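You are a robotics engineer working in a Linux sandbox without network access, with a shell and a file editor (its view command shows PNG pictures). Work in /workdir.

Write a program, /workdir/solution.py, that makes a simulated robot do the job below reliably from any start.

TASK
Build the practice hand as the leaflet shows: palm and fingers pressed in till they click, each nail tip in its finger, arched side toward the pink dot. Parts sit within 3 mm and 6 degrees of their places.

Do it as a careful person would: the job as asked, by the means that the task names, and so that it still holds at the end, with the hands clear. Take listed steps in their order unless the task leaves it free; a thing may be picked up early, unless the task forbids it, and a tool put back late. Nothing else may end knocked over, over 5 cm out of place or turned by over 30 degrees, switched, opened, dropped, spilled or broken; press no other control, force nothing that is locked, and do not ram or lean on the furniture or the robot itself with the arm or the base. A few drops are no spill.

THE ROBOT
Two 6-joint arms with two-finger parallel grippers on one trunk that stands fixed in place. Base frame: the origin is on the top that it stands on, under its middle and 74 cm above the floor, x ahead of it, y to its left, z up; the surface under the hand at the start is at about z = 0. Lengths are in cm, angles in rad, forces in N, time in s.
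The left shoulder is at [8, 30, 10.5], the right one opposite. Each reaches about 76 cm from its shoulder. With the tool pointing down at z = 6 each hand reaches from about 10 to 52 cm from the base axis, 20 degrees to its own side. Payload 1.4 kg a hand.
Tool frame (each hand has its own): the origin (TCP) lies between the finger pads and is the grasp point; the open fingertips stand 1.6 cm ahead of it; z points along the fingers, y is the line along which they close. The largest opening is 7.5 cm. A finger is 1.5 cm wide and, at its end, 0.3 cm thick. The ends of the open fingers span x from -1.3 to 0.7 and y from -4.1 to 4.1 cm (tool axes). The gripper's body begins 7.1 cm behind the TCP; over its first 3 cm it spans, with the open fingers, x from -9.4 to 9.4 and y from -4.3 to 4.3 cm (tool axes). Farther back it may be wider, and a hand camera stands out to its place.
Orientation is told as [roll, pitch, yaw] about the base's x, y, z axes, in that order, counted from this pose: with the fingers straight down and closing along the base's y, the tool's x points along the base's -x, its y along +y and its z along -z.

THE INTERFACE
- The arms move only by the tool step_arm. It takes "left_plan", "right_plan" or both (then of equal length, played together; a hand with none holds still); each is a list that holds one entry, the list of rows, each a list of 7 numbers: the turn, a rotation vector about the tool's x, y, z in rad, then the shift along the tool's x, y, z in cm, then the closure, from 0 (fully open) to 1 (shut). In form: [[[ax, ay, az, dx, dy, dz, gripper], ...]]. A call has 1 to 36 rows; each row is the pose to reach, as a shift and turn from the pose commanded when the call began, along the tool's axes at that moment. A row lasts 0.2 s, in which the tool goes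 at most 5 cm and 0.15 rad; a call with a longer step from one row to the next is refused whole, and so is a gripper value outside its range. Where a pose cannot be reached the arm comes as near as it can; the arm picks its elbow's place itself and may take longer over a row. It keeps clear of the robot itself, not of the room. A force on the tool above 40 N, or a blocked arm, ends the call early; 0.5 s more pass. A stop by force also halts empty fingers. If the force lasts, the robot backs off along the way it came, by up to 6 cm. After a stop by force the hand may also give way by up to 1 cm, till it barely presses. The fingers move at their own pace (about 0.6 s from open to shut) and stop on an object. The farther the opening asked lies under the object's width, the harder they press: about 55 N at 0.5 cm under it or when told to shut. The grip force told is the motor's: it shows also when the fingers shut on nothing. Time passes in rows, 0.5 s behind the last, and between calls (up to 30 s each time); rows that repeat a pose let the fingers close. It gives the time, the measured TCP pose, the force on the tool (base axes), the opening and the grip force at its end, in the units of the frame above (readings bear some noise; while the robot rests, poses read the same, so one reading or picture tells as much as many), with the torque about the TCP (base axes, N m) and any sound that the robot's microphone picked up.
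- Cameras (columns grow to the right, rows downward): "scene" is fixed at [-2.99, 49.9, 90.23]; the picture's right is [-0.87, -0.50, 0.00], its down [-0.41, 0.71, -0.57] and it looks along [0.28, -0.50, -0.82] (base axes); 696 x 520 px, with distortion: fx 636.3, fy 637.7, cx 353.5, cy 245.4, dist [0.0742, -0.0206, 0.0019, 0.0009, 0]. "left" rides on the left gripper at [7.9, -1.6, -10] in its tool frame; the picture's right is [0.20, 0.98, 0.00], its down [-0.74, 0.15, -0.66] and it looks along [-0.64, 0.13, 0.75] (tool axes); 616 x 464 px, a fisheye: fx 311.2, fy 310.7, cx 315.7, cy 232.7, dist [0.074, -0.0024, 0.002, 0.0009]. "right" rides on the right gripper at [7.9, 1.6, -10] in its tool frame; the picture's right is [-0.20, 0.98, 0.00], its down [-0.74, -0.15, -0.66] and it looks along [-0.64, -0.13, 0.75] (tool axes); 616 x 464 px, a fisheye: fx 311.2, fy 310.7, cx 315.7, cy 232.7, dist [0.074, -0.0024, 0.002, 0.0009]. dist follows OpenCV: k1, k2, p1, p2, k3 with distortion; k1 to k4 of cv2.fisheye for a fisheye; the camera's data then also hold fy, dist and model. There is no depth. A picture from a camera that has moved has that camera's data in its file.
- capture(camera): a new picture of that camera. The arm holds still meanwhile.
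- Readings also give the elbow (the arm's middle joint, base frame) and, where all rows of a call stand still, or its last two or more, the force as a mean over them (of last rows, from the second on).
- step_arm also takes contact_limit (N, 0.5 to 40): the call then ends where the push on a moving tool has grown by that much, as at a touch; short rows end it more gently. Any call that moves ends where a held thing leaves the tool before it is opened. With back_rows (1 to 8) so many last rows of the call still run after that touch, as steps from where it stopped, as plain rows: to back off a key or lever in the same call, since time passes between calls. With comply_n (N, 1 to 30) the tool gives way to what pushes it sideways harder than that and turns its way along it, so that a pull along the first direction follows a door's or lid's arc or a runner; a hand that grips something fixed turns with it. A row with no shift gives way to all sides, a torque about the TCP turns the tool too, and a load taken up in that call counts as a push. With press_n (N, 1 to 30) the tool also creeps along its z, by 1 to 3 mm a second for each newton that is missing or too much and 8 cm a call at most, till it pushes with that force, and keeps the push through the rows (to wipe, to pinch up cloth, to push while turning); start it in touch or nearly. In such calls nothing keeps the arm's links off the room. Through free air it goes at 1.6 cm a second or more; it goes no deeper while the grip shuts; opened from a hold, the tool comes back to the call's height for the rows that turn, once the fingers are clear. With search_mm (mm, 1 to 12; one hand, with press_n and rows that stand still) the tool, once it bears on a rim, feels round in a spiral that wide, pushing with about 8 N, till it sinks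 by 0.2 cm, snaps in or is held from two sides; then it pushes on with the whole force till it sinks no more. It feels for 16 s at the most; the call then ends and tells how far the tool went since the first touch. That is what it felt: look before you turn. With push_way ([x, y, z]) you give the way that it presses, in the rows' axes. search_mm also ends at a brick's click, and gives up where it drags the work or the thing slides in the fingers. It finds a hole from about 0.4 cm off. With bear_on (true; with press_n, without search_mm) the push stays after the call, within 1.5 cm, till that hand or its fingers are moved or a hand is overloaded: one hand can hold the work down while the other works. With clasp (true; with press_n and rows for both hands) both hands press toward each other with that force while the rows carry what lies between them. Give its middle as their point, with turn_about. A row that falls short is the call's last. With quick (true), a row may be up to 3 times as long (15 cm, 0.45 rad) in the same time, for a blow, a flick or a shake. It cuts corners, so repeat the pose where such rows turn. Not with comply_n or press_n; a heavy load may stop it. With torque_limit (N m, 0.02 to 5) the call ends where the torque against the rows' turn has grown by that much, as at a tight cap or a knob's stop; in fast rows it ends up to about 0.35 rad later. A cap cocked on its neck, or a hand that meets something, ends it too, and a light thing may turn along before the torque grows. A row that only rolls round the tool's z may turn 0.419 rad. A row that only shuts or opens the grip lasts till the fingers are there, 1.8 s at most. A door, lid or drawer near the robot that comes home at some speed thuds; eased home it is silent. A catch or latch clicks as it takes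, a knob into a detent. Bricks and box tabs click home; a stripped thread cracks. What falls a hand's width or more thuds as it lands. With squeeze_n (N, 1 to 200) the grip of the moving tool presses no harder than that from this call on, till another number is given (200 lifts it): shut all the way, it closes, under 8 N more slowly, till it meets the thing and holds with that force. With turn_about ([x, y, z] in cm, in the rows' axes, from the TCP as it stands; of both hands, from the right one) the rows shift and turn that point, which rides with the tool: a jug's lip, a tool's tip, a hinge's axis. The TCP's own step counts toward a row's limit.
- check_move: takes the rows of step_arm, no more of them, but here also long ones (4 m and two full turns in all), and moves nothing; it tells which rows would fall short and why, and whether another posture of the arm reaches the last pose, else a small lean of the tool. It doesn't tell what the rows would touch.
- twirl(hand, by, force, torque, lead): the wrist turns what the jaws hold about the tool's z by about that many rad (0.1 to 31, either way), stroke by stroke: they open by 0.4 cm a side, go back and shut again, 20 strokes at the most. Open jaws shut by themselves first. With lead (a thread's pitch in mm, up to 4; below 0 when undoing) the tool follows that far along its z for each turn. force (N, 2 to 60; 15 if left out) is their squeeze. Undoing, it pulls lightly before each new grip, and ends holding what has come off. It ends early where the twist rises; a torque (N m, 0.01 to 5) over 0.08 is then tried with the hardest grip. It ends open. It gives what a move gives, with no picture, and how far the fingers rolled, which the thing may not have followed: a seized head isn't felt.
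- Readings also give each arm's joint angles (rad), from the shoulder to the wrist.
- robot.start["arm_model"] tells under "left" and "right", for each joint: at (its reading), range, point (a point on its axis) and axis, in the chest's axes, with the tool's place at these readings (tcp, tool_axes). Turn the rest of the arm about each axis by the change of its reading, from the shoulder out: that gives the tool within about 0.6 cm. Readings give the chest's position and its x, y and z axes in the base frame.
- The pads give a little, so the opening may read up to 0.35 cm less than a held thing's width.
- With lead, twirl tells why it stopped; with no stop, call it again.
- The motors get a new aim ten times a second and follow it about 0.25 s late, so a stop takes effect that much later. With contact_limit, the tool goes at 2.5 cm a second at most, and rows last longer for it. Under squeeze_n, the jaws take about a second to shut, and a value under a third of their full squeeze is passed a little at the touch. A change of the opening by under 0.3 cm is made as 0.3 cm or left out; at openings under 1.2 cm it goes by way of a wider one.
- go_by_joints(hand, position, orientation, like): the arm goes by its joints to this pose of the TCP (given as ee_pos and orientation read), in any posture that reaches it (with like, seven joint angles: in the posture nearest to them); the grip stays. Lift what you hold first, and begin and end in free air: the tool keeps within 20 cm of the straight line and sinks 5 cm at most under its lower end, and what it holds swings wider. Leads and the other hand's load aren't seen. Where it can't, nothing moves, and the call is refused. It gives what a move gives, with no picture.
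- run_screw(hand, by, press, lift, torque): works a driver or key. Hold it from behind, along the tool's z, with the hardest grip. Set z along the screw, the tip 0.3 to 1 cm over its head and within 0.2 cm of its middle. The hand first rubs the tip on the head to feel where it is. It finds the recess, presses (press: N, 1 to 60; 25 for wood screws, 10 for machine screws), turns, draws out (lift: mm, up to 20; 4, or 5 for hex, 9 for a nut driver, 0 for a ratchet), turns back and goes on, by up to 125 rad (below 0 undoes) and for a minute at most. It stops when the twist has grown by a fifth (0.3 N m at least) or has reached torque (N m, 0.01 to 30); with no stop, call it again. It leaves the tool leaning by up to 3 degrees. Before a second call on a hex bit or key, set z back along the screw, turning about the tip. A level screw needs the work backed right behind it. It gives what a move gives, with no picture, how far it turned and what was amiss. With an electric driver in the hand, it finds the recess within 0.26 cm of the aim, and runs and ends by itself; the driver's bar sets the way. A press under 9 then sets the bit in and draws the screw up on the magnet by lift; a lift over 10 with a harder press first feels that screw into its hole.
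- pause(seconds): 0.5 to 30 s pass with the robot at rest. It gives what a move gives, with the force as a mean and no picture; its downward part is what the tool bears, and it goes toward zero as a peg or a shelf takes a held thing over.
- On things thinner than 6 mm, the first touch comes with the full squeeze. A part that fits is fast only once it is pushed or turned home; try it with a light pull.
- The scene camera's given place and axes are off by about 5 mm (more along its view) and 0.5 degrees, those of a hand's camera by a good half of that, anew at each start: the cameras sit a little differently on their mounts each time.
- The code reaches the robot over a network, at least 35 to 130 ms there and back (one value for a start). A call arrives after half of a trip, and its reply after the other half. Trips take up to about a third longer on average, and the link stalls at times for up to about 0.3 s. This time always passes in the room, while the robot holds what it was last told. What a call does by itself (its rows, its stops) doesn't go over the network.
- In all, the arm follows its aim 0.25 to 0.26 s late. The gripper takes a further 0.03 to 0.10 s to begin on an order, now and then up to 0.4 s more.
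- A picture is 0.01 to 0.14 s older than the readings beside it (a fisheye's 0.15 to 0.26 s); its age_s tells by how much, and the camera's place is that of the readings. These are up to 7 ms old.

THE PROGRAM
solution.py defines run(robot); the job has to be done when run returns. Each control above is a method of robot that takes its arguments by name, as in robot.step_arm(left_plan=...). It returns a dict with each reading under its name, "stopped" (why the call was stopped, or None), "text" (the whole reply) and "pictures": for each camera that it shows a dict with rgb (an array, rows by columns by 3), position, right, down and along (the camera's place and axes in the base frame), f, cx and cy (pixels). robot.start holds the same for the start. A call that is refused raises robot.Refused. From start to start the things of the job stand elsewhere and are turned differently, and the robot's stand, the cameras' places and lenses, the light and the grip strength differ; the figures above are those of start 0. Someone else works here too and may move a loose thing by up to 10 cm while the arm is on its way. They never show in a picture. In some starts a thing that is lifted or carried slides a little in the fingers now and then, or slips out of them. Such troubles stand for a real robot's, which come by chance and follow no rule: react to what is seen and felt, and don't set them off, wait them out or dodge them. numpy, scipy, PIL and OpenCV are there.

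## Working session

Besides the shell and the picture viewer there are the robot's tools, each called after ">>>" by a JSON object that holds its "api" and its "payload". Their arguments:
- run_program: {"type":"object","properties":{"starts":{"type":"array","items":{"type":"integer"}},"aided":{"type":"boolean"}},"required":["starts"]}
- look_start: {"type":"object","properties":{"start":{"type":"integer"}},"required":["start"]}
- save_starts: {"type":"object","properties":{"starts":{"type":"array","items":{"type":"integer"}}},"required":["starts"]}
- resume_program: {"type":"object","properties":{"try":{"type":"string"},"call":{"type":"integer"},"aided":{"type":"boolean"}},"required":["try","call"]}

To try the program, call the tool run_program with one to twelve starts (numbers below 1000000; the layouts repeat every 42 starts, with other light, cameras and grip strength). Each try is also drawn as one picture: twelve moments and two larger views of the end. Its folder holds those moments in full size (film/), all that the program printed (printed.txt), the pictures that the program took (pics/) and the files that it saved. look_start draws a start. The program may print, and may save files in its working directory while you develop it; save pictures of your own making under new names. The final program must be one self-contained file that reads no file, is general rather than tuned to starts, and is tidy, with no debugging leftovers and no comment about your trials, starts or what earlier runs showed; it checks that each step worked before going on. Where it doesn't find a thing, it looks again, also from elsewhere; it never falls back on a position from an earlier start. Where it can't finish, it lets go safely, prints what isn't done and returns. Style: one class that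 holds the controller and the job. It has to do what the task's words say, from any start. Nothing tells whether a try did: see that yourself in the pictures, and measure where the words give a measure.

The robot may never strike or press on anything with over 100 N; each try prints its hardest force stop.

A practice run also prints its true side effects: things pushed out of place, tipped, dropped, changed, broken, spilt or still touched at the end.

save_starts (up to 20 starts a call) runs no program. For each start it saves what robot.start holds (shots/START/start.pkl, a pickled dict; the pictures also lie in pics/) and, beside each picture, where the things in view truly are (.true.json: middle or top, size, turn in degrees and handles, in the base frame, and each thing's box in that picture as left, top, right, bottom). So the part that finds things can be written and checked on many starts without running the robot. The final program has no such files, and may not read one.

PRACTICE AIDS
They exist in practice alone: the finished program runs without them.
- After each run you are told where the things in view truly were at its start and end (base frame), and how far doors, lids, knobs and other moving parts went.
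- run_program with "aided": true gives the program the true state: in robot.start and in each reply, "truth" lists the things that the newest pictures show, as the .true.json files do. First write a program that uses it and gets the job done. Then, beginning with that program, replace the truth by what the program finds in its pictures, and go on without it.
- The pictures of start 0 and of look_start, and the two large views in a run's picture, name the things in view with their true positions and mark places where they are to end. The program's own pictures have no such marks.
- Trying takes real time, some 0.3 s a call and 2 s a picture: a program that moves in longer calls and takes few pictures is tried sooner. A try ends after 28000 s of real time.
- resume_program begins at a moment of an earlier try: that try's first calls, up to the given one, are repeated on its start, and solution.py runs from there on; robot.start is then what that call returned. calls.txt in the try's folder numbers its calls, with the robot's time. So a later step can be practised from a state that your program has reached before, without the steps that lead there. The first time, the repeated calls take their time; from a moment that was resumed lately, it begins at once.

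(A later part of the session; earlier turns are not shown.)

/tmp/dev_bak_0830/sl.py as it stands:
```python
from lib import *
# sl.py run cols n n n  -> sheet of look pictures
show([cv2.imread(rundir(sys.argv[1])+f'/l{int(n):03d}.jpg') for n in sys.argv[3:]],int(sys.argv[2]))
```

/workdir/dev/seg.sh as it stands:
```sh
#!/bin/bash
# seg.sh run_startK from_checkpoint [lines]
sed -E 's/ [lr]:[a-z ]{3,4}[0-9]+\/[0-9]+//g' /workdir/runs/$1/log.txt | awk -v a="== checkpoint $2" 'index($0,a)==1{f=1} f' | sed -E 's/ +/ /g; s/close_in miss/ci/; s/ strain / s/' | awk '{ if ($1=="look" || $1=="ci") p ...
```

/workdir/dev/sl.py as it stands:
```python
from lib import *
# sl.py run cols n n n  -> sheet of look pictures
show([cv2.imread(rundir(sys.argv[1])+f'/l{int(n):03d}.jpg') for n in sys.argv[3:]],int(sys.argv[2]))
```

```bash
cd /workdir/dev; W=230 ./seg.sh 047_start231 teal 34 | cut -c1-230; W=230 ./seg.sh 045_start143 teal 22 | cut -c1-230
```

```text
== checkpoint teal nail: call 869 t=1948
 TRUE teal nail -0,0,1/-1/0 stand [36.0, -5.0] -90.0
pick blue nail right 1.5 tool z [-0.574 0. -0.819] y [0. 1. 0.]
 look 178 tip ra q0.81 try0 s4; ci 2.2 [ 0.105 -0.04 -0.071]; ci 0 [-1.285 0.292 0.674]; grasp width 0.23 0.32
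 look 179 tip ra q0.81 try0 s1; look 180 tip ra q0.81 tryj0.00 s1; look 181 tip ra q0.75 tryj0.57 s7; jam [184. 165.]
held 1.5 False
 look 182 blue n q0.68 try8 s18; look 183 blue n q0.68 try8 s23; peck 0 miss ( -0.8 0.9 0.0|-0.1 0.3 -0.2) off ( -1.6 -2.0 3.8| 0.2 -0.0 -0.4)
 look 184 blue n q0.67 try8 s21; peck 1 miss ( -0.0 0.8 6.3| 0.8 0.5 0.2) off ( -0.3 0.9 -0.4| 0.8 0.5 -0.2)
 look 185 blue n q0.69 try8 s20; peck 2 miss ( -0.2 -0.3 5.8| 0.7 0.4 -0.0) off ( 0.4 -0.0 -0.1| 1.1 -0.0 -0.1)
 look 186 blue n q0.65 try8 s12; peck 3 miss ( -0.3 -0.3 6.5| 0.7 0.5 0.1) off ( -0.1 -0.5 -0.1| 0.6 0.4 0.2)
 look 187 blue n q0.70 try8 s9; peck 4 miss ( 1.1 -0.7 6.6| 0.7 0.3 0.1) off ( -1.1 -0.8 -0.3| 0.8 3.4 0.2)
 look 188 blue n q0.69 try8 s7; peck 5 miss ( -0.3 0.3 5.9| 0.4 0.3 0.0) off ( 0.5 -0.3 -1.0| 0.2 0.4 -0.2)
 wriggle 1 ( 0.5 -0.3 -0.7| 0.4 0.3 2.3)
 wriggle -1 ( 0.8 0.1 -1.0| 0.4 0.7 -2.8)
 wriggle 2 ( 0.4 -0.1 -0.5| 0.1 0.3 5.1)
 wriggle -2 ( 0.8 -0.6 -0.5| 0.4 0.7 -5.6)
 wriggle 3 ( -0.1 0.9 -0.5|-0.1 0.8 7.5)
 wriggle -3 ( 1.6 -1.3 -0.6| 0.3 0.4 -8.1)
 look 189 blue n q0.70 try8n s12; peck 6 miss ( -0.3 0.1 6.1| 0.7 0.4 0.1) off ( 0.1 0.6 -1.0| 0.7 0.1 0.4)
 wriggle 1 ( 0.7 1.3 -1.2| 0.5 0.5 3.0)
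 wriggle -1 ( 0.6 0.7 -1.3| 0.6 0.8 -2.1)
 wriggle 2 ( 0.3 0.4 -0.9| 0.4 0.4 5.8)
 wriggle -2 ( 1.2 0.1 -1.0| 0.8 0.4 -4.7)
 wriggle 3 ( 1.1 0.5 -6.9|-0.0 -0.6 8.4)
 look 190 blue n q0.64 try8 s15; down ( 0.2 1.0 1.7| 0.4 0.3 8.1)
 look 191 blue n q0.65 try8 s11; released ( 0.2 0.1 -0.2| 0.3 0.2 -0.3) []
 push right 0.6 [-0. 0.766 -0.643] [ 1. 0. -0.]
 look 192 blue n q0.75 try0 s3; ci 2.2 [-0.247 0.558 -0.386]; ci 0 [1.393 1.541 2.109]; ci 0 [-0.461 -0.304 -2.318]; ci 0 [-0.655 -1.884 1.492]; ci 0 [1.295 0.553 1.106]; tamp 0.3 [-0.097 -0.658 0.913]
 tamp -0.15 [ 2.182 -1.959 1.402]
 look 193 blue n q0.76 try0 s12; released ( 0.2 0.2 0.0|-0.2 0.6 -1.7) []
== checkpoint blue nail: call 966 t=2183
 TRUE blue nail 0,0,1/-1/0 stand [36.0, -5.0] -90.0
 look 194 red na q0.74 try0 s9; released ( -0.0 0.1 -0.7|-0.9 0.1 0.2) []
== checkpoint red nail: call 971 t=2197
== checkpoint teal nail: call 762 t=1490
 TRUE teal nail -0,0,1/-1/0 stand [36.0, -5.0] -90.0
pick blue nail right 1.7 tool z [-0.643 0. -0.766] y [0. 1. 0.]
 look 161 tip ra q0.81 try0 s5; ci 2.2 [-1.021 -0.244 0.611]; ci 0 [ 0.365 1.029 -1.534]; grasp width 0.22 0.32
 look 162 tip ra q0.79 try0 s2; look 163 tip ra q0.79 tryj0.00 s0; look 164 tip ra q0.67 tryj0.57 s7; jam [194. 161.]
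held 1.3 False
 look 165 blue n q0.71 try8 s9; look 166 blue n q0.74 try8a s5; peck 0 miss ( 0.4 -0.8 -0.9|-0.0 -0.1 -0.1) off ( 1.6 -1.4 2.0| 2.0 -2.1 -1.2)
 look 167 blue n q0.74 try8 s12; peck 1 miss ( -0.9 1.2 5.0| 0.2 0.3 0.0) off ( -0.3 0.9 -1.8| 0.4 -0.0 -0.1)
 wriggle 1 ( 2.6 2.3 -9.8|-0.1 -1.0 2.3)
 look 168 blue n q0.74 try8 s11; peck 2 miss ( 0.7 1.6 4.0| 0.2 0.2 0.1) off ( 0.7 1.5 -2.6| 0.6 -0.1 0.0)
 look 169 blue n q0.75 try8a s5; peck 3 miss ( 0.4 -0.4 5.7| 0.3 0.1 0.1) off ( 1.3 0.8 -0.3| 1.8 -1.2 -0.4)
 look 170 blue n q0.75 try8 s19; peck 4 miss ( -0.0 -0.0 6.3| 0.5 0.1 -0.1) off ( 0.1 0.1 -0.6| 1.2 -0.8 -0.3)
 look 171 blue n q0.74 try8 s8; peck 5 miss ( -0.1 -1.1 6.0| 0.5 0.2 -0.0) off ( 1.0 -1.0 -0.7| 0.8 -0.5 -0.4)
 wriggle 1 ( 0.7 -0.4 -0.8| 0.8 -0.7 2.3)
 wriggle -1 ( 1.2 -0.3 -0.8| 1.1 -0.3 -2.9)
 wriggle 2 ( 0.8 -0.3 -0.5| 0.5 -0.3 4.9)
 wriggle -2 ( 1.1 -0.4 -0.3| 1.7 -0.5 -5.8)
 wriggle 3 ( -0.4 1.0 -0.7| 0.6 -0.5 7.6)
 wriggle -3 ( 7.5 -5.0 -14.2|-0.6 -3.3 -8.9)
 look 172 blue n q0.76 try8 s10; peck 6 miss ( 0.1 0.7 6.2| 0.5 0.3 0.0) off ( -0.1 0.8 -0.8| 0.4 0.0 0.2)
 wriggle 1 ( -0.2 1.1 -0.7| 0.4 -0.0 3.1)
 wriggle -1 ( 0.1 1.3 -0.9| 0.5 0.1 -2.3)
```

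```bash
cd /workdir/dev; python sl.py 047_start231 2 183 184 185 186 188 189
```

```text
(no output)
```

View /workdir/out/a.png

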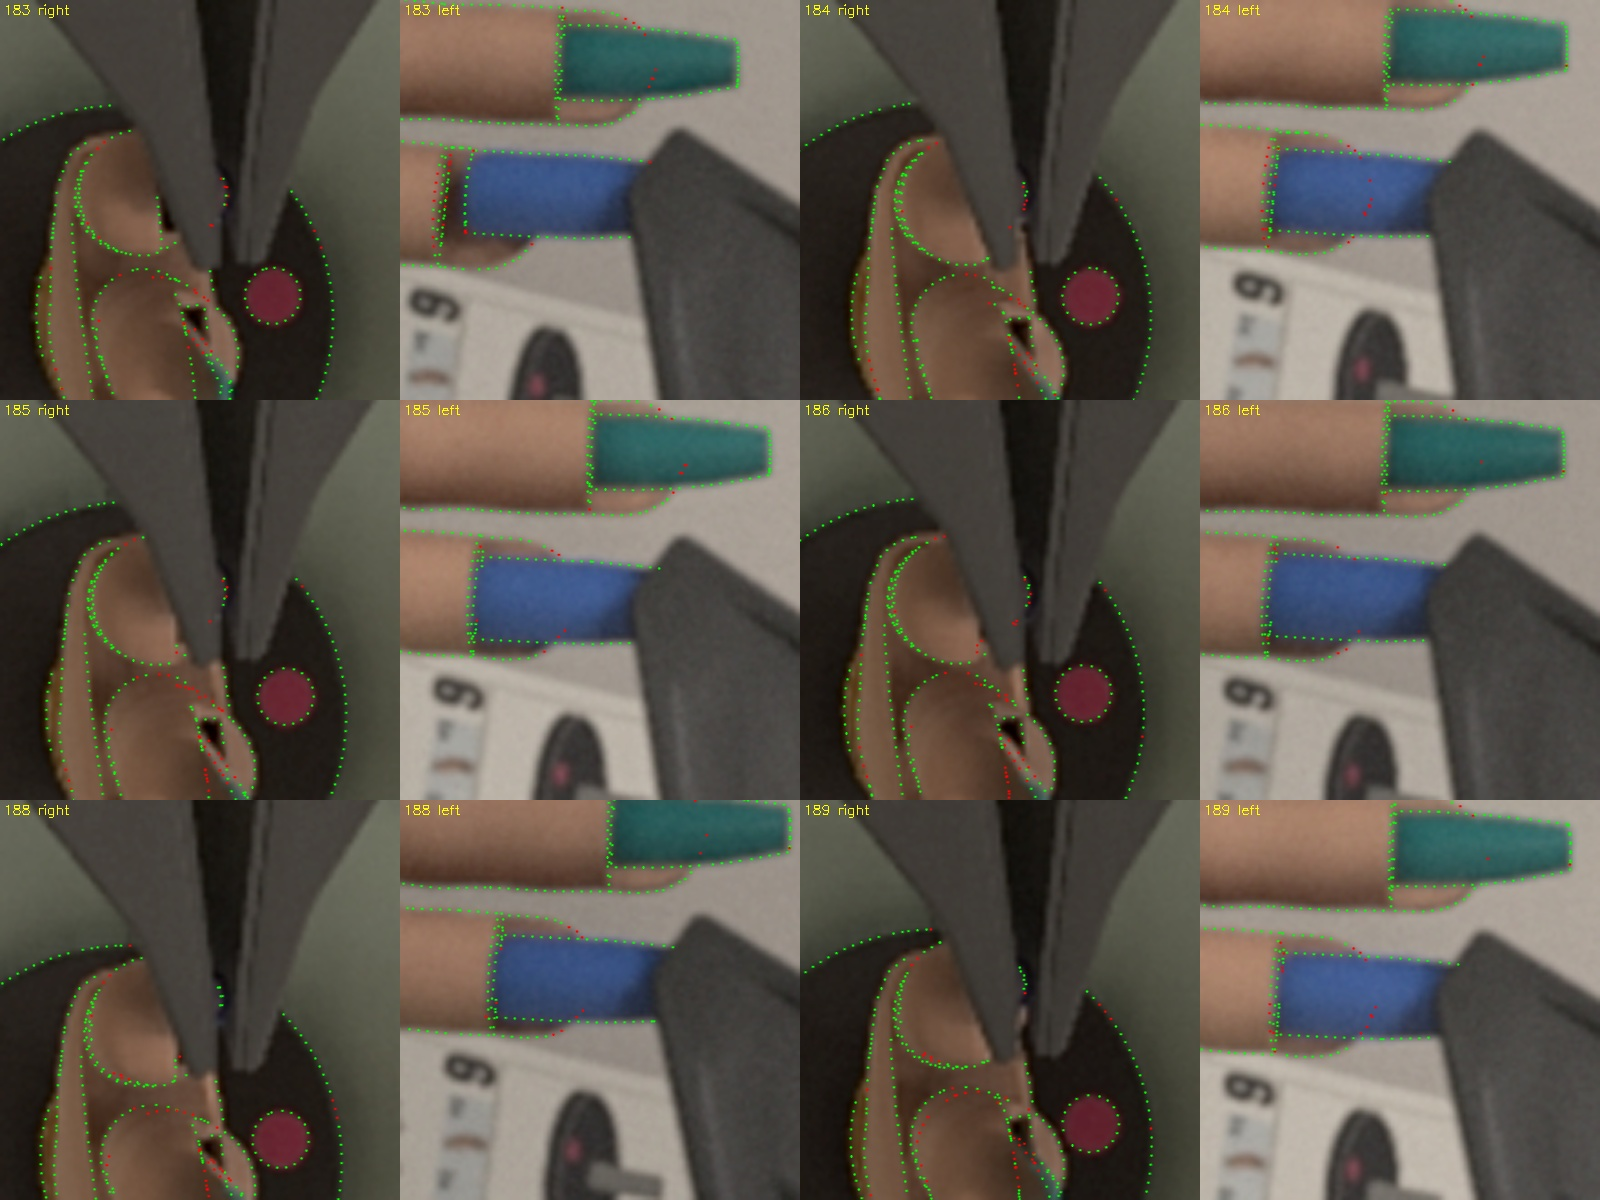

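```bash
cd /workdir/dev; wc -l p*.py
```

```text
   231 p10_geometry.py
    86 p20_shapes.py
   153 p22_space.py
   194 p25_parts.py
   204 p30_vision.py
    70 p35_search.py
   448 p50_control.py
   181 p55_look.py
   250 p57_find.py
   220 p60_plan.py
   373 p70_hands.py
    90 p80_job.py
    13 pk.py
    17 provoke.py
  2530 total
```

```bash
cd /workdir/dev; cat p70_hands.py
```

```text
    # ------------------------------------------------------------ taking and handing over

    def close_in(self, arm, part, hold):
        """Brings the jaws to a hold on a part, by sight."""
        def tool(back=0.0):
            return self.where(part) @ hold.T @ shift(0, 0, -back)

        subject = part.parent if self.is_rack(part.parent) else part
        eyes = [arm, part.parent] if self.is_arm(part.parent) else [arm]
        self.ready_jaws(arm, hold.opening)
        self.travel(arm, self.joints_for(arm, tool(4)), [self.joints_for(arm, tool())])
        if not (self.study(eyes, subject, self.family(part), SLIGHT)
                and (self.shows(part) or self.recognise(self.fit.pics, part, self.family(part), UNSEATED, [JARRED] * 12))):
            subject.sure = False
            raise Trouble(f"the {part.name} isn't where it was")
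        subject.sure = True
        self.check_roll(subject)
        if self.room(arm, self.joints_for(arm, tool()), [part]) < -0.25:
            raise Trouble(f"no room for the jaws at the {part.name}")
        flip, trim = pose(rx(np.pi)), np.zeros(3)
        run = self.run_up(arm, tool(2.2) @ flip, flip, oval(1, 1, 0, count=600))
        for start, back, near, strokes in ((3.2, 2.2, 0.4, 3), (2.2, 0, 0.2, 4)):
            for _ in range(strokes):
                if not self.peck(arm, np.array([tool(start), tool(back)]) @ shift(*trim), run):
                    self.shunned.append((arm, tool()))
                self.settle()
                miss = app(inv(tool(back)), self.where(arm)[:3, 3])
                print('   close_in miss', back, miss * 10)  # DEV
                if hold.flat and not back:
                    miss[2] -= np.clip(miss[2], -0.3, 0)
                blocked = not back and miss[2] < -0.5
                trim -= 0.75 * miss * [1, 1, not blocked]
                if norm(miss) < near and abs(miss @ tool()[2, :3]) < 0.7 * near or norm(miss) > 3 or blocked and norm(miss[:2]) < 0.3:
                    break
            if norm(miss) > 1.75 * near:
                for thing in [subject] + self.racks_near(self.where(part)):
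                    thing.sure = False
                self.glide(arm, tool(4))
                raise Trouble(f"the jaws don't get to the {part.name}")

    def grasp(self, arm, part, hold):
        T = inv(self.where(arm)) @ self.where(part)
        arm.closure = 1.0
        for squeeze, rows in ((5, 7), (hold.squeeze, 3)):
            self.play({arm.name: [arm.aim] * rows}, squeeze_n=squeeze)
        print('   grasp width', arm.opening, hold.width)  # DEV
        if not max(hold.width - 0.7, EMPTY) < arm.opening < hold.width + 0.4:
            (part.parent or part).sure = False
            self.release(arm, hold.opening)
            raise Trouble(f"the jaws didn't close on the {part.name}")
        self.put(part, arm, shift(0, -app(T, hold.point)[1], 0) @ T, IN_SEAT)
        self.loosen(part, self.in_hand(part))
        arm.held, arm.hold = part, hold

    def release(self, arm, opening):
        """Opens the jaws and draws them back."""
        arm.held = arm.hold = None
        self.set_jaws(arm, opening)
        self.glide(arm, self.where(arm) @ shift(0, 0, -4))

    @staticmethod
    def in_hand(part, slide=1, pivot=1, twisted=1):
        """How far a held part may have slid, pivoted and twisted between the pads."""
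        into = adjoint(inv(part.T) @ shift(0.05, 0, 0.85))
        return into @ np.diag(np.square([0.15 * slide, 0.08, 0.15 * slide, 0.045 * twisted, 0.09 * pivot, 0.045 * twisted])) @ into.T

    def check_held(self, eyes, part, about=()):
        """Sees how a part sits in the jaws, where it may have slid; a nail shows well only to the other hand."""
        alone = bool(part.kind.tamps) and len(eyes) == 1
        if alone and part.parent.hold.width < 0.5:
            return
        wider = [self.in_hand(part, 2, 4, 1), self.in_hand(part, 3, 2, 4)] * (1 if alone else 14)
        if not self.study(eyes, part, about, self.in_hand(part), wider):
            if alone:
                return
            part.unseen += 1
            self.things["stand"].sure &= not about
            raise Trouble(f"the {part.name} doesn't show in the jaws")
        part.unseen = 0
        self.check_roll(part)

    def comes_along(self, arm, rack):
        """Lifts the held part a little, and tells whether it has jammed in its rack, which then rises with it."""
        family = self.family(rack)
        self.study([arm], rack, family, SLIGHT)
        start, slot = self.where(arm), (inv(rack.T) @ self.where(arm.held))[:3, 3] * [1, 1, 0]
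        self.glide(arm, shift(0, 0, 0.65) @ start, pace=0.1)
        self.settle()
        pics, memory, merits, into = [self.capture(arm.name)], self.memory(), [], adjoint(shift(*slot))
        for rise in (0, (self.where(arm) - start)[2, 3]):
            self.reframe(rack, shift(0, 0, rise))
            self.loosen(rack, into @ np.diag(np.square([0.1, 0.1, 0.01, 0.05 * rise, 0.1 * rise, 0.015])) @ into.T)
            fit = self.match(pics, family)
            merits.append(sum(item.count * item.score for item in fit.items) - 0.5 * fit.strain)
            self.seen(pics, fit, rack, 'j%.2f' % rise)  # DEV
            self.recall(memory)
        print('   jam', np.round(merits))  # DEV
        return merits[1] > merits[0] + 10

    def pick(self, arm, part, hold):
        place, source = SEATS[part.name], part.parent
        rise = 0.4 + (place.depth if source is self.things[place.base] else PEG)
        part.missed += 1
        self.close_in(arm, part, hold)
        self.grasp(arm, part, hold)
        start = self.where(arm)
        if self.is_rack(source) and self.comes_along(arm, source):
            self.glide(arm, start, pace=0.1)
            self.put(part, source, RACKED[part.name][1], IN_SEAT)
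            source.sure = False
            self.release(arm, hold.opening)
            raise Trouble(f"the {part.name} jams in its rack")
        part.clicked, part.pushed, part.unseen, part.missed = False, 0, 0, 0
        self.glide(arm, shift(0, 0, rise) @ start, pace=0.1)
        self.glide(arm, shift(0, 0, 2) @ self.where(arm))
        self.check_held([arm], part)

    def present_hold(self, arm):
        return SimpleNamespace(**dict(vars(arm.hold), T=inv(arm.held.T)))

    def hand_over(self, giver, plan):
        part, taker = giver.held, self.other(giver)
        self.travel(giver, self.joints_for(giver, plan.place @ plan.given.T))
        self.check_held([giver], part)
        self.close_in(taker, part, plan.taken)
        self.grasp(taker, part, plan.taken)
        self.release(giver, plan.given.opening)
        self.check_held([taker, giver], part)

    def lay_down(self, arm):
        """Sets the held part down on a free spot of the table."""
        part, hold = arm.held, self.present_hold(arm)
        for slant in (0.0, 0.3, 1.2):
            rest = self.resting_place(arm, part, hold, slant)
            if rest is not None:
                break
        else:
            raise Trouble(f"no way to set the {part.name} down")
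        self.travel(arm, self.joints_for(arm, shift(0, 0, 4) @ rest @ hold.T))
        self.glide(arm, shift(0, 0, -0.3) @ rest @ hold.T, pace=0.12)
        self.settle()
        rest[:2, 3] = self.where(part)[:2, 3]
        self.lay_found(part, rest, 0.4, 0.05)
        part.sure = False
        if slant or part.unseen:
            self.lose(part)
        self.release(arm, hold.opening)

    def shove(self, part):
        """Pushes a part that can't be taken as it lies."""
        plan, part.missed = part.parent is None and self.plan_shove(part), 0
        if not plan:
            raise Trouble(f"no way to take the {part.name}", 3)
        print('shove', plan.arm.name, '%.1f' % plan.cost, plan.stroke, fmt(twist(inv(self.where(part)) @ plan.after)))  # DEV
        self.close_in(plan.arm, part, plan.hold)
        start = shift(0, 0, -0.3 * plan.hold.flat) @ self.where(plan.arm)
        end = shift(*plan.stroke) @ start
        self.lay_found(part, plan.after, 1.0, 0.2)
        part.sure = False
        self.glide(plan.arm, start, end, pace=0.12)
        self.glide(plan.arm, shift(*-unit(plan.stroke)) @ end, shift(*(4 * Z - unit(plan.stroke))) @ end)
        self.ready_jaws(plan.arm, FULL_OPENING)

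    # ------------------------------------------------------------ seating

    def run_up(self, arm, top, held, aside):
        """A joint motion to lead into a stroke down the z of `top`, so that no joint sticks or turns back in it."""
        ends = self.joints_for(arm, top @ np.array([np.eye(4), shift(0, 0, -1)]) @ held)
        offsets = self.rng.uniform(-1, 1, (600, 6)) * [0.25, 0.25, 0.5, 0.04, 0.04, 0.06]
        offsets[:, :3] += 0.55 * aside + 1.3 * Z
        runs, slope = ends[0] - self.joints_for(arm, top @ nudge(offsets) @ held), ends[1] - ends[0]
        along = np.where(abs(slope) > 0.003, runs * np.sign(slope), abs(runs))
        merit = np.minimum(along / [0.012, 0.02, 0.02, 0.02, 0.02, 0.02], 1).sum(1)
        merit += 100 * np.minimum(margin(ends[0] - runs) - 0.02, 0) + 8 * np.minimum(self.room(arm, ends[0] - runs) - 0.4, 0)
        return runs[merit.argmax()]

    def peck(self, arm, tools, run):
        """One smooth stroke through two tool poses, after drawing back by the run-up."""
        lag = np.where(run < 0, *self.lags(arm, arm.q))
        top, bottom = self.joints_for(arm, tools, lag)
        back = np.linspace(arm.q, top, 3)[1:].tolist() + np.linspace(top, top - run, 4)[1:].tolist()
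        stroke = np.linspace(top, bottom, max(5, int(3.5 * norm(tools[1, :3, 3] - tools[0, :3, 3]))))[1:]
        rows = np.vstack([back, top - run, np.linspace(top - run, top, 7)[1:], stroke, bottom])
        return self.play({arm.name: np.vstack([self.led(arm, rows[:6]), rows[6:] + lag])})

    def offset(self, part):
        return twist(inv(self.seat_pose(part)) @ self.where(part))

    def is_in(self, part):
        offset = self.offset(part)
        return offset[2] < SEATS[part.name].depth - 0.3 and norm(offset[:2]) < 0.33

    def is_askew(self, part):
        """Whether a part stands in its seat in a way that pressing doesn't mend."""
        return abs(self.offset(part)[5]) > 0.5

    def wriggle(self, arm, part):
        """Bears lightly on a part that has caught the rim of its seat, and turns it to and fro till it slips in."""
        start = self.where(part)
        give = self.pushing(arm, arm.q, start[:3, 3], -3 * Z)
        for before, after in zip((0, 1, -1, 2, -2, 3), (1, -1, 2, -2, 3, -3)):
            tools = start @ pose(rz(0.05 * np.linspace(before, after, 5)[1:])) @ inv(part.T)
            self.play({arm.name: np.clip(self.led(arm, self.joints_for(arm, tools)) + give, LOW, HIGH)})
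            print('   wriggle', after, fmt(self.offset(part) - SEATS[part.name].depth * np.eye(6)[2]))  # DEV
            if self.is_in(part) or norm(self.offset(part)[:2]) > 0.3:
                break

    def square_up(self, arm, part):
        """Turns a part that stands in its seat to the middle of its play."""
        turned = pose(rz(-np.clip(self.offset(part)[5], -0.05, 0.05) * np.linspace(0.25, 1, 4)))
        self.follow({arm.name: self.joints_for(arm, self.where(part) @ turned @ inv(part.T))}, 0.12, learn=False)
        print('   square', fmt(self.offset(part)))  # DEV

    def enter(self, arm, part, eyes):
        """Pecks at a seat till the part is in its mouth, correcting by sight after each stroke."""
        place, trim, aloft = SEATS[part.name], np.zeros(6), True
        about = self.family(self.things[place.base])
        mouth = shift(0, 0, place.depth)
        run = self.run_up(arm, self.seat_pose(part) @ mouth, inv(part.T), place.aside)
        for attempt in range(10):
            heights, front = ((0.8, 0.4), 2 * place.lean) if aloft else ((0.25, -0.65), 0)
            around = 0.05 * np.sqrt(max(attempt - 3, 0)) * (rz(2.4 * attempt) @ X)
            frames = self.seat_pose(part) @ mouth @ pose(None, np.outer(heights, Z) - front * Y + around)
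            self.peck(arm, frames @ nudge(trim) @ shift(0, 0 if aloft else place.lean, 0) @ inv(part.T), run)
            self.settle()
            miss = twist(inv(frames[1]) @ self.where(part))
            self.recognise([self.capture(eye.name) for eye in eyes], part, about, self.in_hand(part))
            offset = self.offset(part) - twist(mouth)
            print('   peck', attempt, 'miss', fmt(miss), 'off', fmt(offset))  # DEV
            if not aloft and not self.is_in(part) and offset[2] < -0.06 and norm(offset[:2]) < 0.15:
                self.wriggle(arm, part)
            if self.is_in(part):
                return
            if offset[2] > (1.6 if aloft else 0.6) or norm(trim[:3]) > 2.5 or (aloft and attempt == 3):
                break
            trim -= 0.7 * miss * (1 if aloft else np.array([1, 1, 0, 0, 0, 0.5]))
            aloft &= norm(miss[:3]) > 0.5
        self.glide(arm, shift(0, 0, 2.5) @ self.where(arm))
        self.things["stand"].sure &= place.base != "stand"
        raise Trouble(f"the {part.name} doesn't go into its place")

    def press(self, arm, tool, point, forces):
        """Bears down on a point in ever harder pulses, till a click is heard or the tool slides past its due pose."""
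        q, self.sounds = self.joints_for(arm, tool), []
        give, most = self.pushing(arm, q, point, -Z), LONGEST_LEAD / self.compliance(arm, q, point)
        for force in np.unique(np.minimum(forces, most)):
            pulse = np.r_[np.arange(2, force - 2, 3.5), force, force - 1, force, np.arange(force - 3, 2, -4.5), 2, 2]
            whole = self.play({arm.name: np.clip(q + pulse[:, None] * give, LOW, HIGH)})
            print('   press %.0f' % force, 'c %.2f' % (24 / most), (self.where(arm) - tool)[:3, 3] * 10, self.sounds)  # DEV
            if "snap" in self.sounds or not whole or (tool - self.where(arm))[2, 3] > 0.45:
                break

    def clicked(self):
        return [sound for sound in self.sounds if sound != "thud"][-1:] == ["snap"]

    def insert(self, arm):
        part, other = arm.held, self.other(arm)
        place = SEATS[part.name]
        base = self.things[place.base]
        turned = part.kind.turns[self.place_costs(arm, part, [self.present_hold(arm)]).argmin()]
        self.reframe(part, inv(turned))

        def tool(height, aside=0.0, yaw=0.0):
            return self.seat_pose(part) @ pose(rz(yaw), height * Z + aside * place.aside) @ inv(part.T)

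        way = self.joints_for(arm, np.array([tool(place.depth + 2.3, 1.5), tool(place.depth), tool(0), tool(0) @ shift(0, 0, -4)]))
        self.travel(arm, way[0], way)
        mouth = self.seat_pose(part) @ shift(0, 0, place.depth)
        points = app(mouth, np.stack(grid([-0.6, 0.6], [-0.5], [0.1, 0.8, 1.5]), -1))
        own = unit((tool(place.depth) @ self.cameras[arm.name].T)[:3, 3] - mouth[:3, 3])
        for reach in ((11, 20), (20, 28)):
            if self.watch(other, points, reach, (0.15, 0.9), [part], self.arm_balls(arm, way),
                          lambda ways: norm(np.cross(ways, own)) - 0.5 * ways @ mouth[:3, 1]):
                break
        eyes, about = [arm, other], self.family(base)
        self.check_held(eyes, part, about)
        if not self.shows(base):
            self.things["stand"].sure = False
            raise Trouble(f"the {base.name} isn't where it was")
        self.glide(arm, tool(place.depth + 1.5, 0.5))
        self.sounds, part.maybe_seated = [], True
        self.enter(arm, part, eyes)
        for attempt in range(3):
            height, yaw = self.offset(part)[[2, 5]]
            ease = 0.2 * (attempt > 0 and height < place.depth - 0.8)
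            self.follow({arm.name: self.line(arm, tool(height + ease, 0, yaw), tool(-0.3, 0, yaw))}, 0.12, learn=False)
            self.study(eyes, part, about, self.in_hand(part))
            print('   down', fmt(self.offset(part)))  # DEV
            if self.offset(part)[2] < 0.4:
                break
        height = self.offset(part)[2]
        if not self.is_in(part) or (part.kind.tamps and height > 0.4):
            self.glide(arm, shift(0, 0, place.depth + 2 - height) @ self.where(arm))
            raise Trouble(f"the {part.name} doesn't slide into its place")
        if abs(self.offset(part)[5]) > 0.017 and not self.clicked() and not part.kind.tamps:
            self.square_up(arm, part)
        if place.clicks and not self.clicked():
            self.press(arm, shift(0, 0, -height) @ self.where(arm), self.seat_pose(part)[:3, 3], GRIP_FORCES)
        self.put(part, base, place.T, UNSEATED)
        self.release(arm, arm.hold.opening)
        self.settle()
        self.judge([self.capture(eye.name) for eye in eyes], part, height)

    def judge(self, pics, part, highest):
        """Sees whether a part is in its seat, how high it stands there, and whether it is home."""
        place, heights = SEATS[part.name], np.arange(0, max(highest, 0) + 0.25, 0.35)
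        base, merits = self.things[place.base], []
        for height in heights:
            self.put(part, base, place.T @ shift(0, 0, height), UNSEATED)
            merits.append(self.quality(self.match(pics, self.family(part)), part) if len(heights) > 1 else 1)
        self.put(part, base, place.T @ shift(0, 0, heights[np.argmax(merits)]), UNSEATED)
        if not self.recognise(pics, part, self.family(part), UNSEATED):
            self.lose(part)
            raise Trouble(f"the {part.name} doesn't show in its place")
        offset = self.offset(part)
        print('   released', fmt(offset), self.sounds)  # DEV
        part.sure, part.clicked = True, self.clicked() or (part.clicked and "pop" not in self.sounds)
        part.home = part.clicked if place.clicks else offset[2] < 0.15
        part.home &= norm(offset[:3]) < 0.3 and norm(offset[3:5]) < 0.1 and (part.clicked or not self.is_askew(part))
        part.home &= not part.kind.tamps or (part.pushed > 0 and offset[3] < 0.026)
        if not part.home or part.kind.tamps:
            self.check_roll(part)
        if part.home:
            self.put(part, base, place.T, IN_SEAT)

    def inspect_seat(self, part):
        """Takes a fresh look at a part's seat, with a free hand."""
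        place, seat = SEATS[part.name], self.seat_pose(part)
        family = self.family(self.things[place.base])
        pic = self.look_at(app(seat, part.kind.balls[:, :3]), (14, 24), (0.1, 0.6), family,
                           lambda ways: 1.5 * (place.lean > 0) * abs(ways @ seat[:3, 0]) - ways @ seat[:3, 1])
        if pic is None:
            raise Trouble(f"no view of the {part.name}'s place")
        self.judge([pic], part, place.depth)

    def tamp(self, arm, part, push):
        """Eases a nail back against its bed, which stands it upright and square."""
        face, held, trim = self.seat_pose(part) @ push.face, shift(0, 0, -HOVER) @ inv(push.face) @ push.T, np.zeros(3)
        run = self.run_up(arm, face @ shift(0, 0, HOVER), held, np.zeros(3))
        for gap in (0.3, -0.15, -0.15):
            self.peck(arm, face @ pose(None, np.outer((gap + HOVER, gap), Z) + trim) @ held, run)
            self.settle()
            miss = (inv(face) @ self.where(arm) @ inv(held))[:3, 3] - gap * Z
            print('   tamp', gap, miss * 10)  # DEV
            if gap < 0 and miss[2] < 0.15:
                break
            trim -= 0.7 * miss
        self.glide(arm, face @ shift(0, 0, 0.3) @ held, pace=0.03)

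    def push_home(self, part):
        """Presses with shut jaws on the top of a part that stands in its seat, or on the front of a nail that is down."""
        place, height = SEATS[part.name], self.offset(part)[2]
        pushes = part.kind.tamps if part.kind.tamps and height < 0.15 else part.kind.pushes
        costs = {hand: self.push_costs(arm, part, pushes) for hand, arm in self.arms.items()}
        arm = self.arms[min(costs, key=lambda hand: costs[hand].min())]
        if not np.isfinite(costs[arm.name].min()):
            part.pushed, part.sure = part.pushed + 1, False
            raise Trouble(f"no way to press on the {part.name}")
        push = pushes[costs[arm.name].argmin()]
        print('   push', arm.name, '%.1f' % costs[arm.name].min(), push.T[:3, 2], push.T[:3, 0])  # DEV
        self.close_in(arm, part, push)
        part.pushed, part.sure, face = part.pushed + 1, False, self.where(part) @ push.face
        if pushes is part.kind.tamps:
            self.tamp(arm, part, push)
        else:
            tool = shift(0, 0, -HOVER - height) @ self.where(part) @ push.T
            self.follow({arm.name: self.line(arm, tool)}, 0.1, learn=False)
            self.press(arm, tool, face[:3, 3], TOP_FORCES if place.clicks else (4,))
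        clear = shift(*1.5 * face[:3, 2]) @ self.where(arm)
        self.glide(arm, clear, clear @ shift(0, 0, -3))
        self.inspect_seat(part)
```

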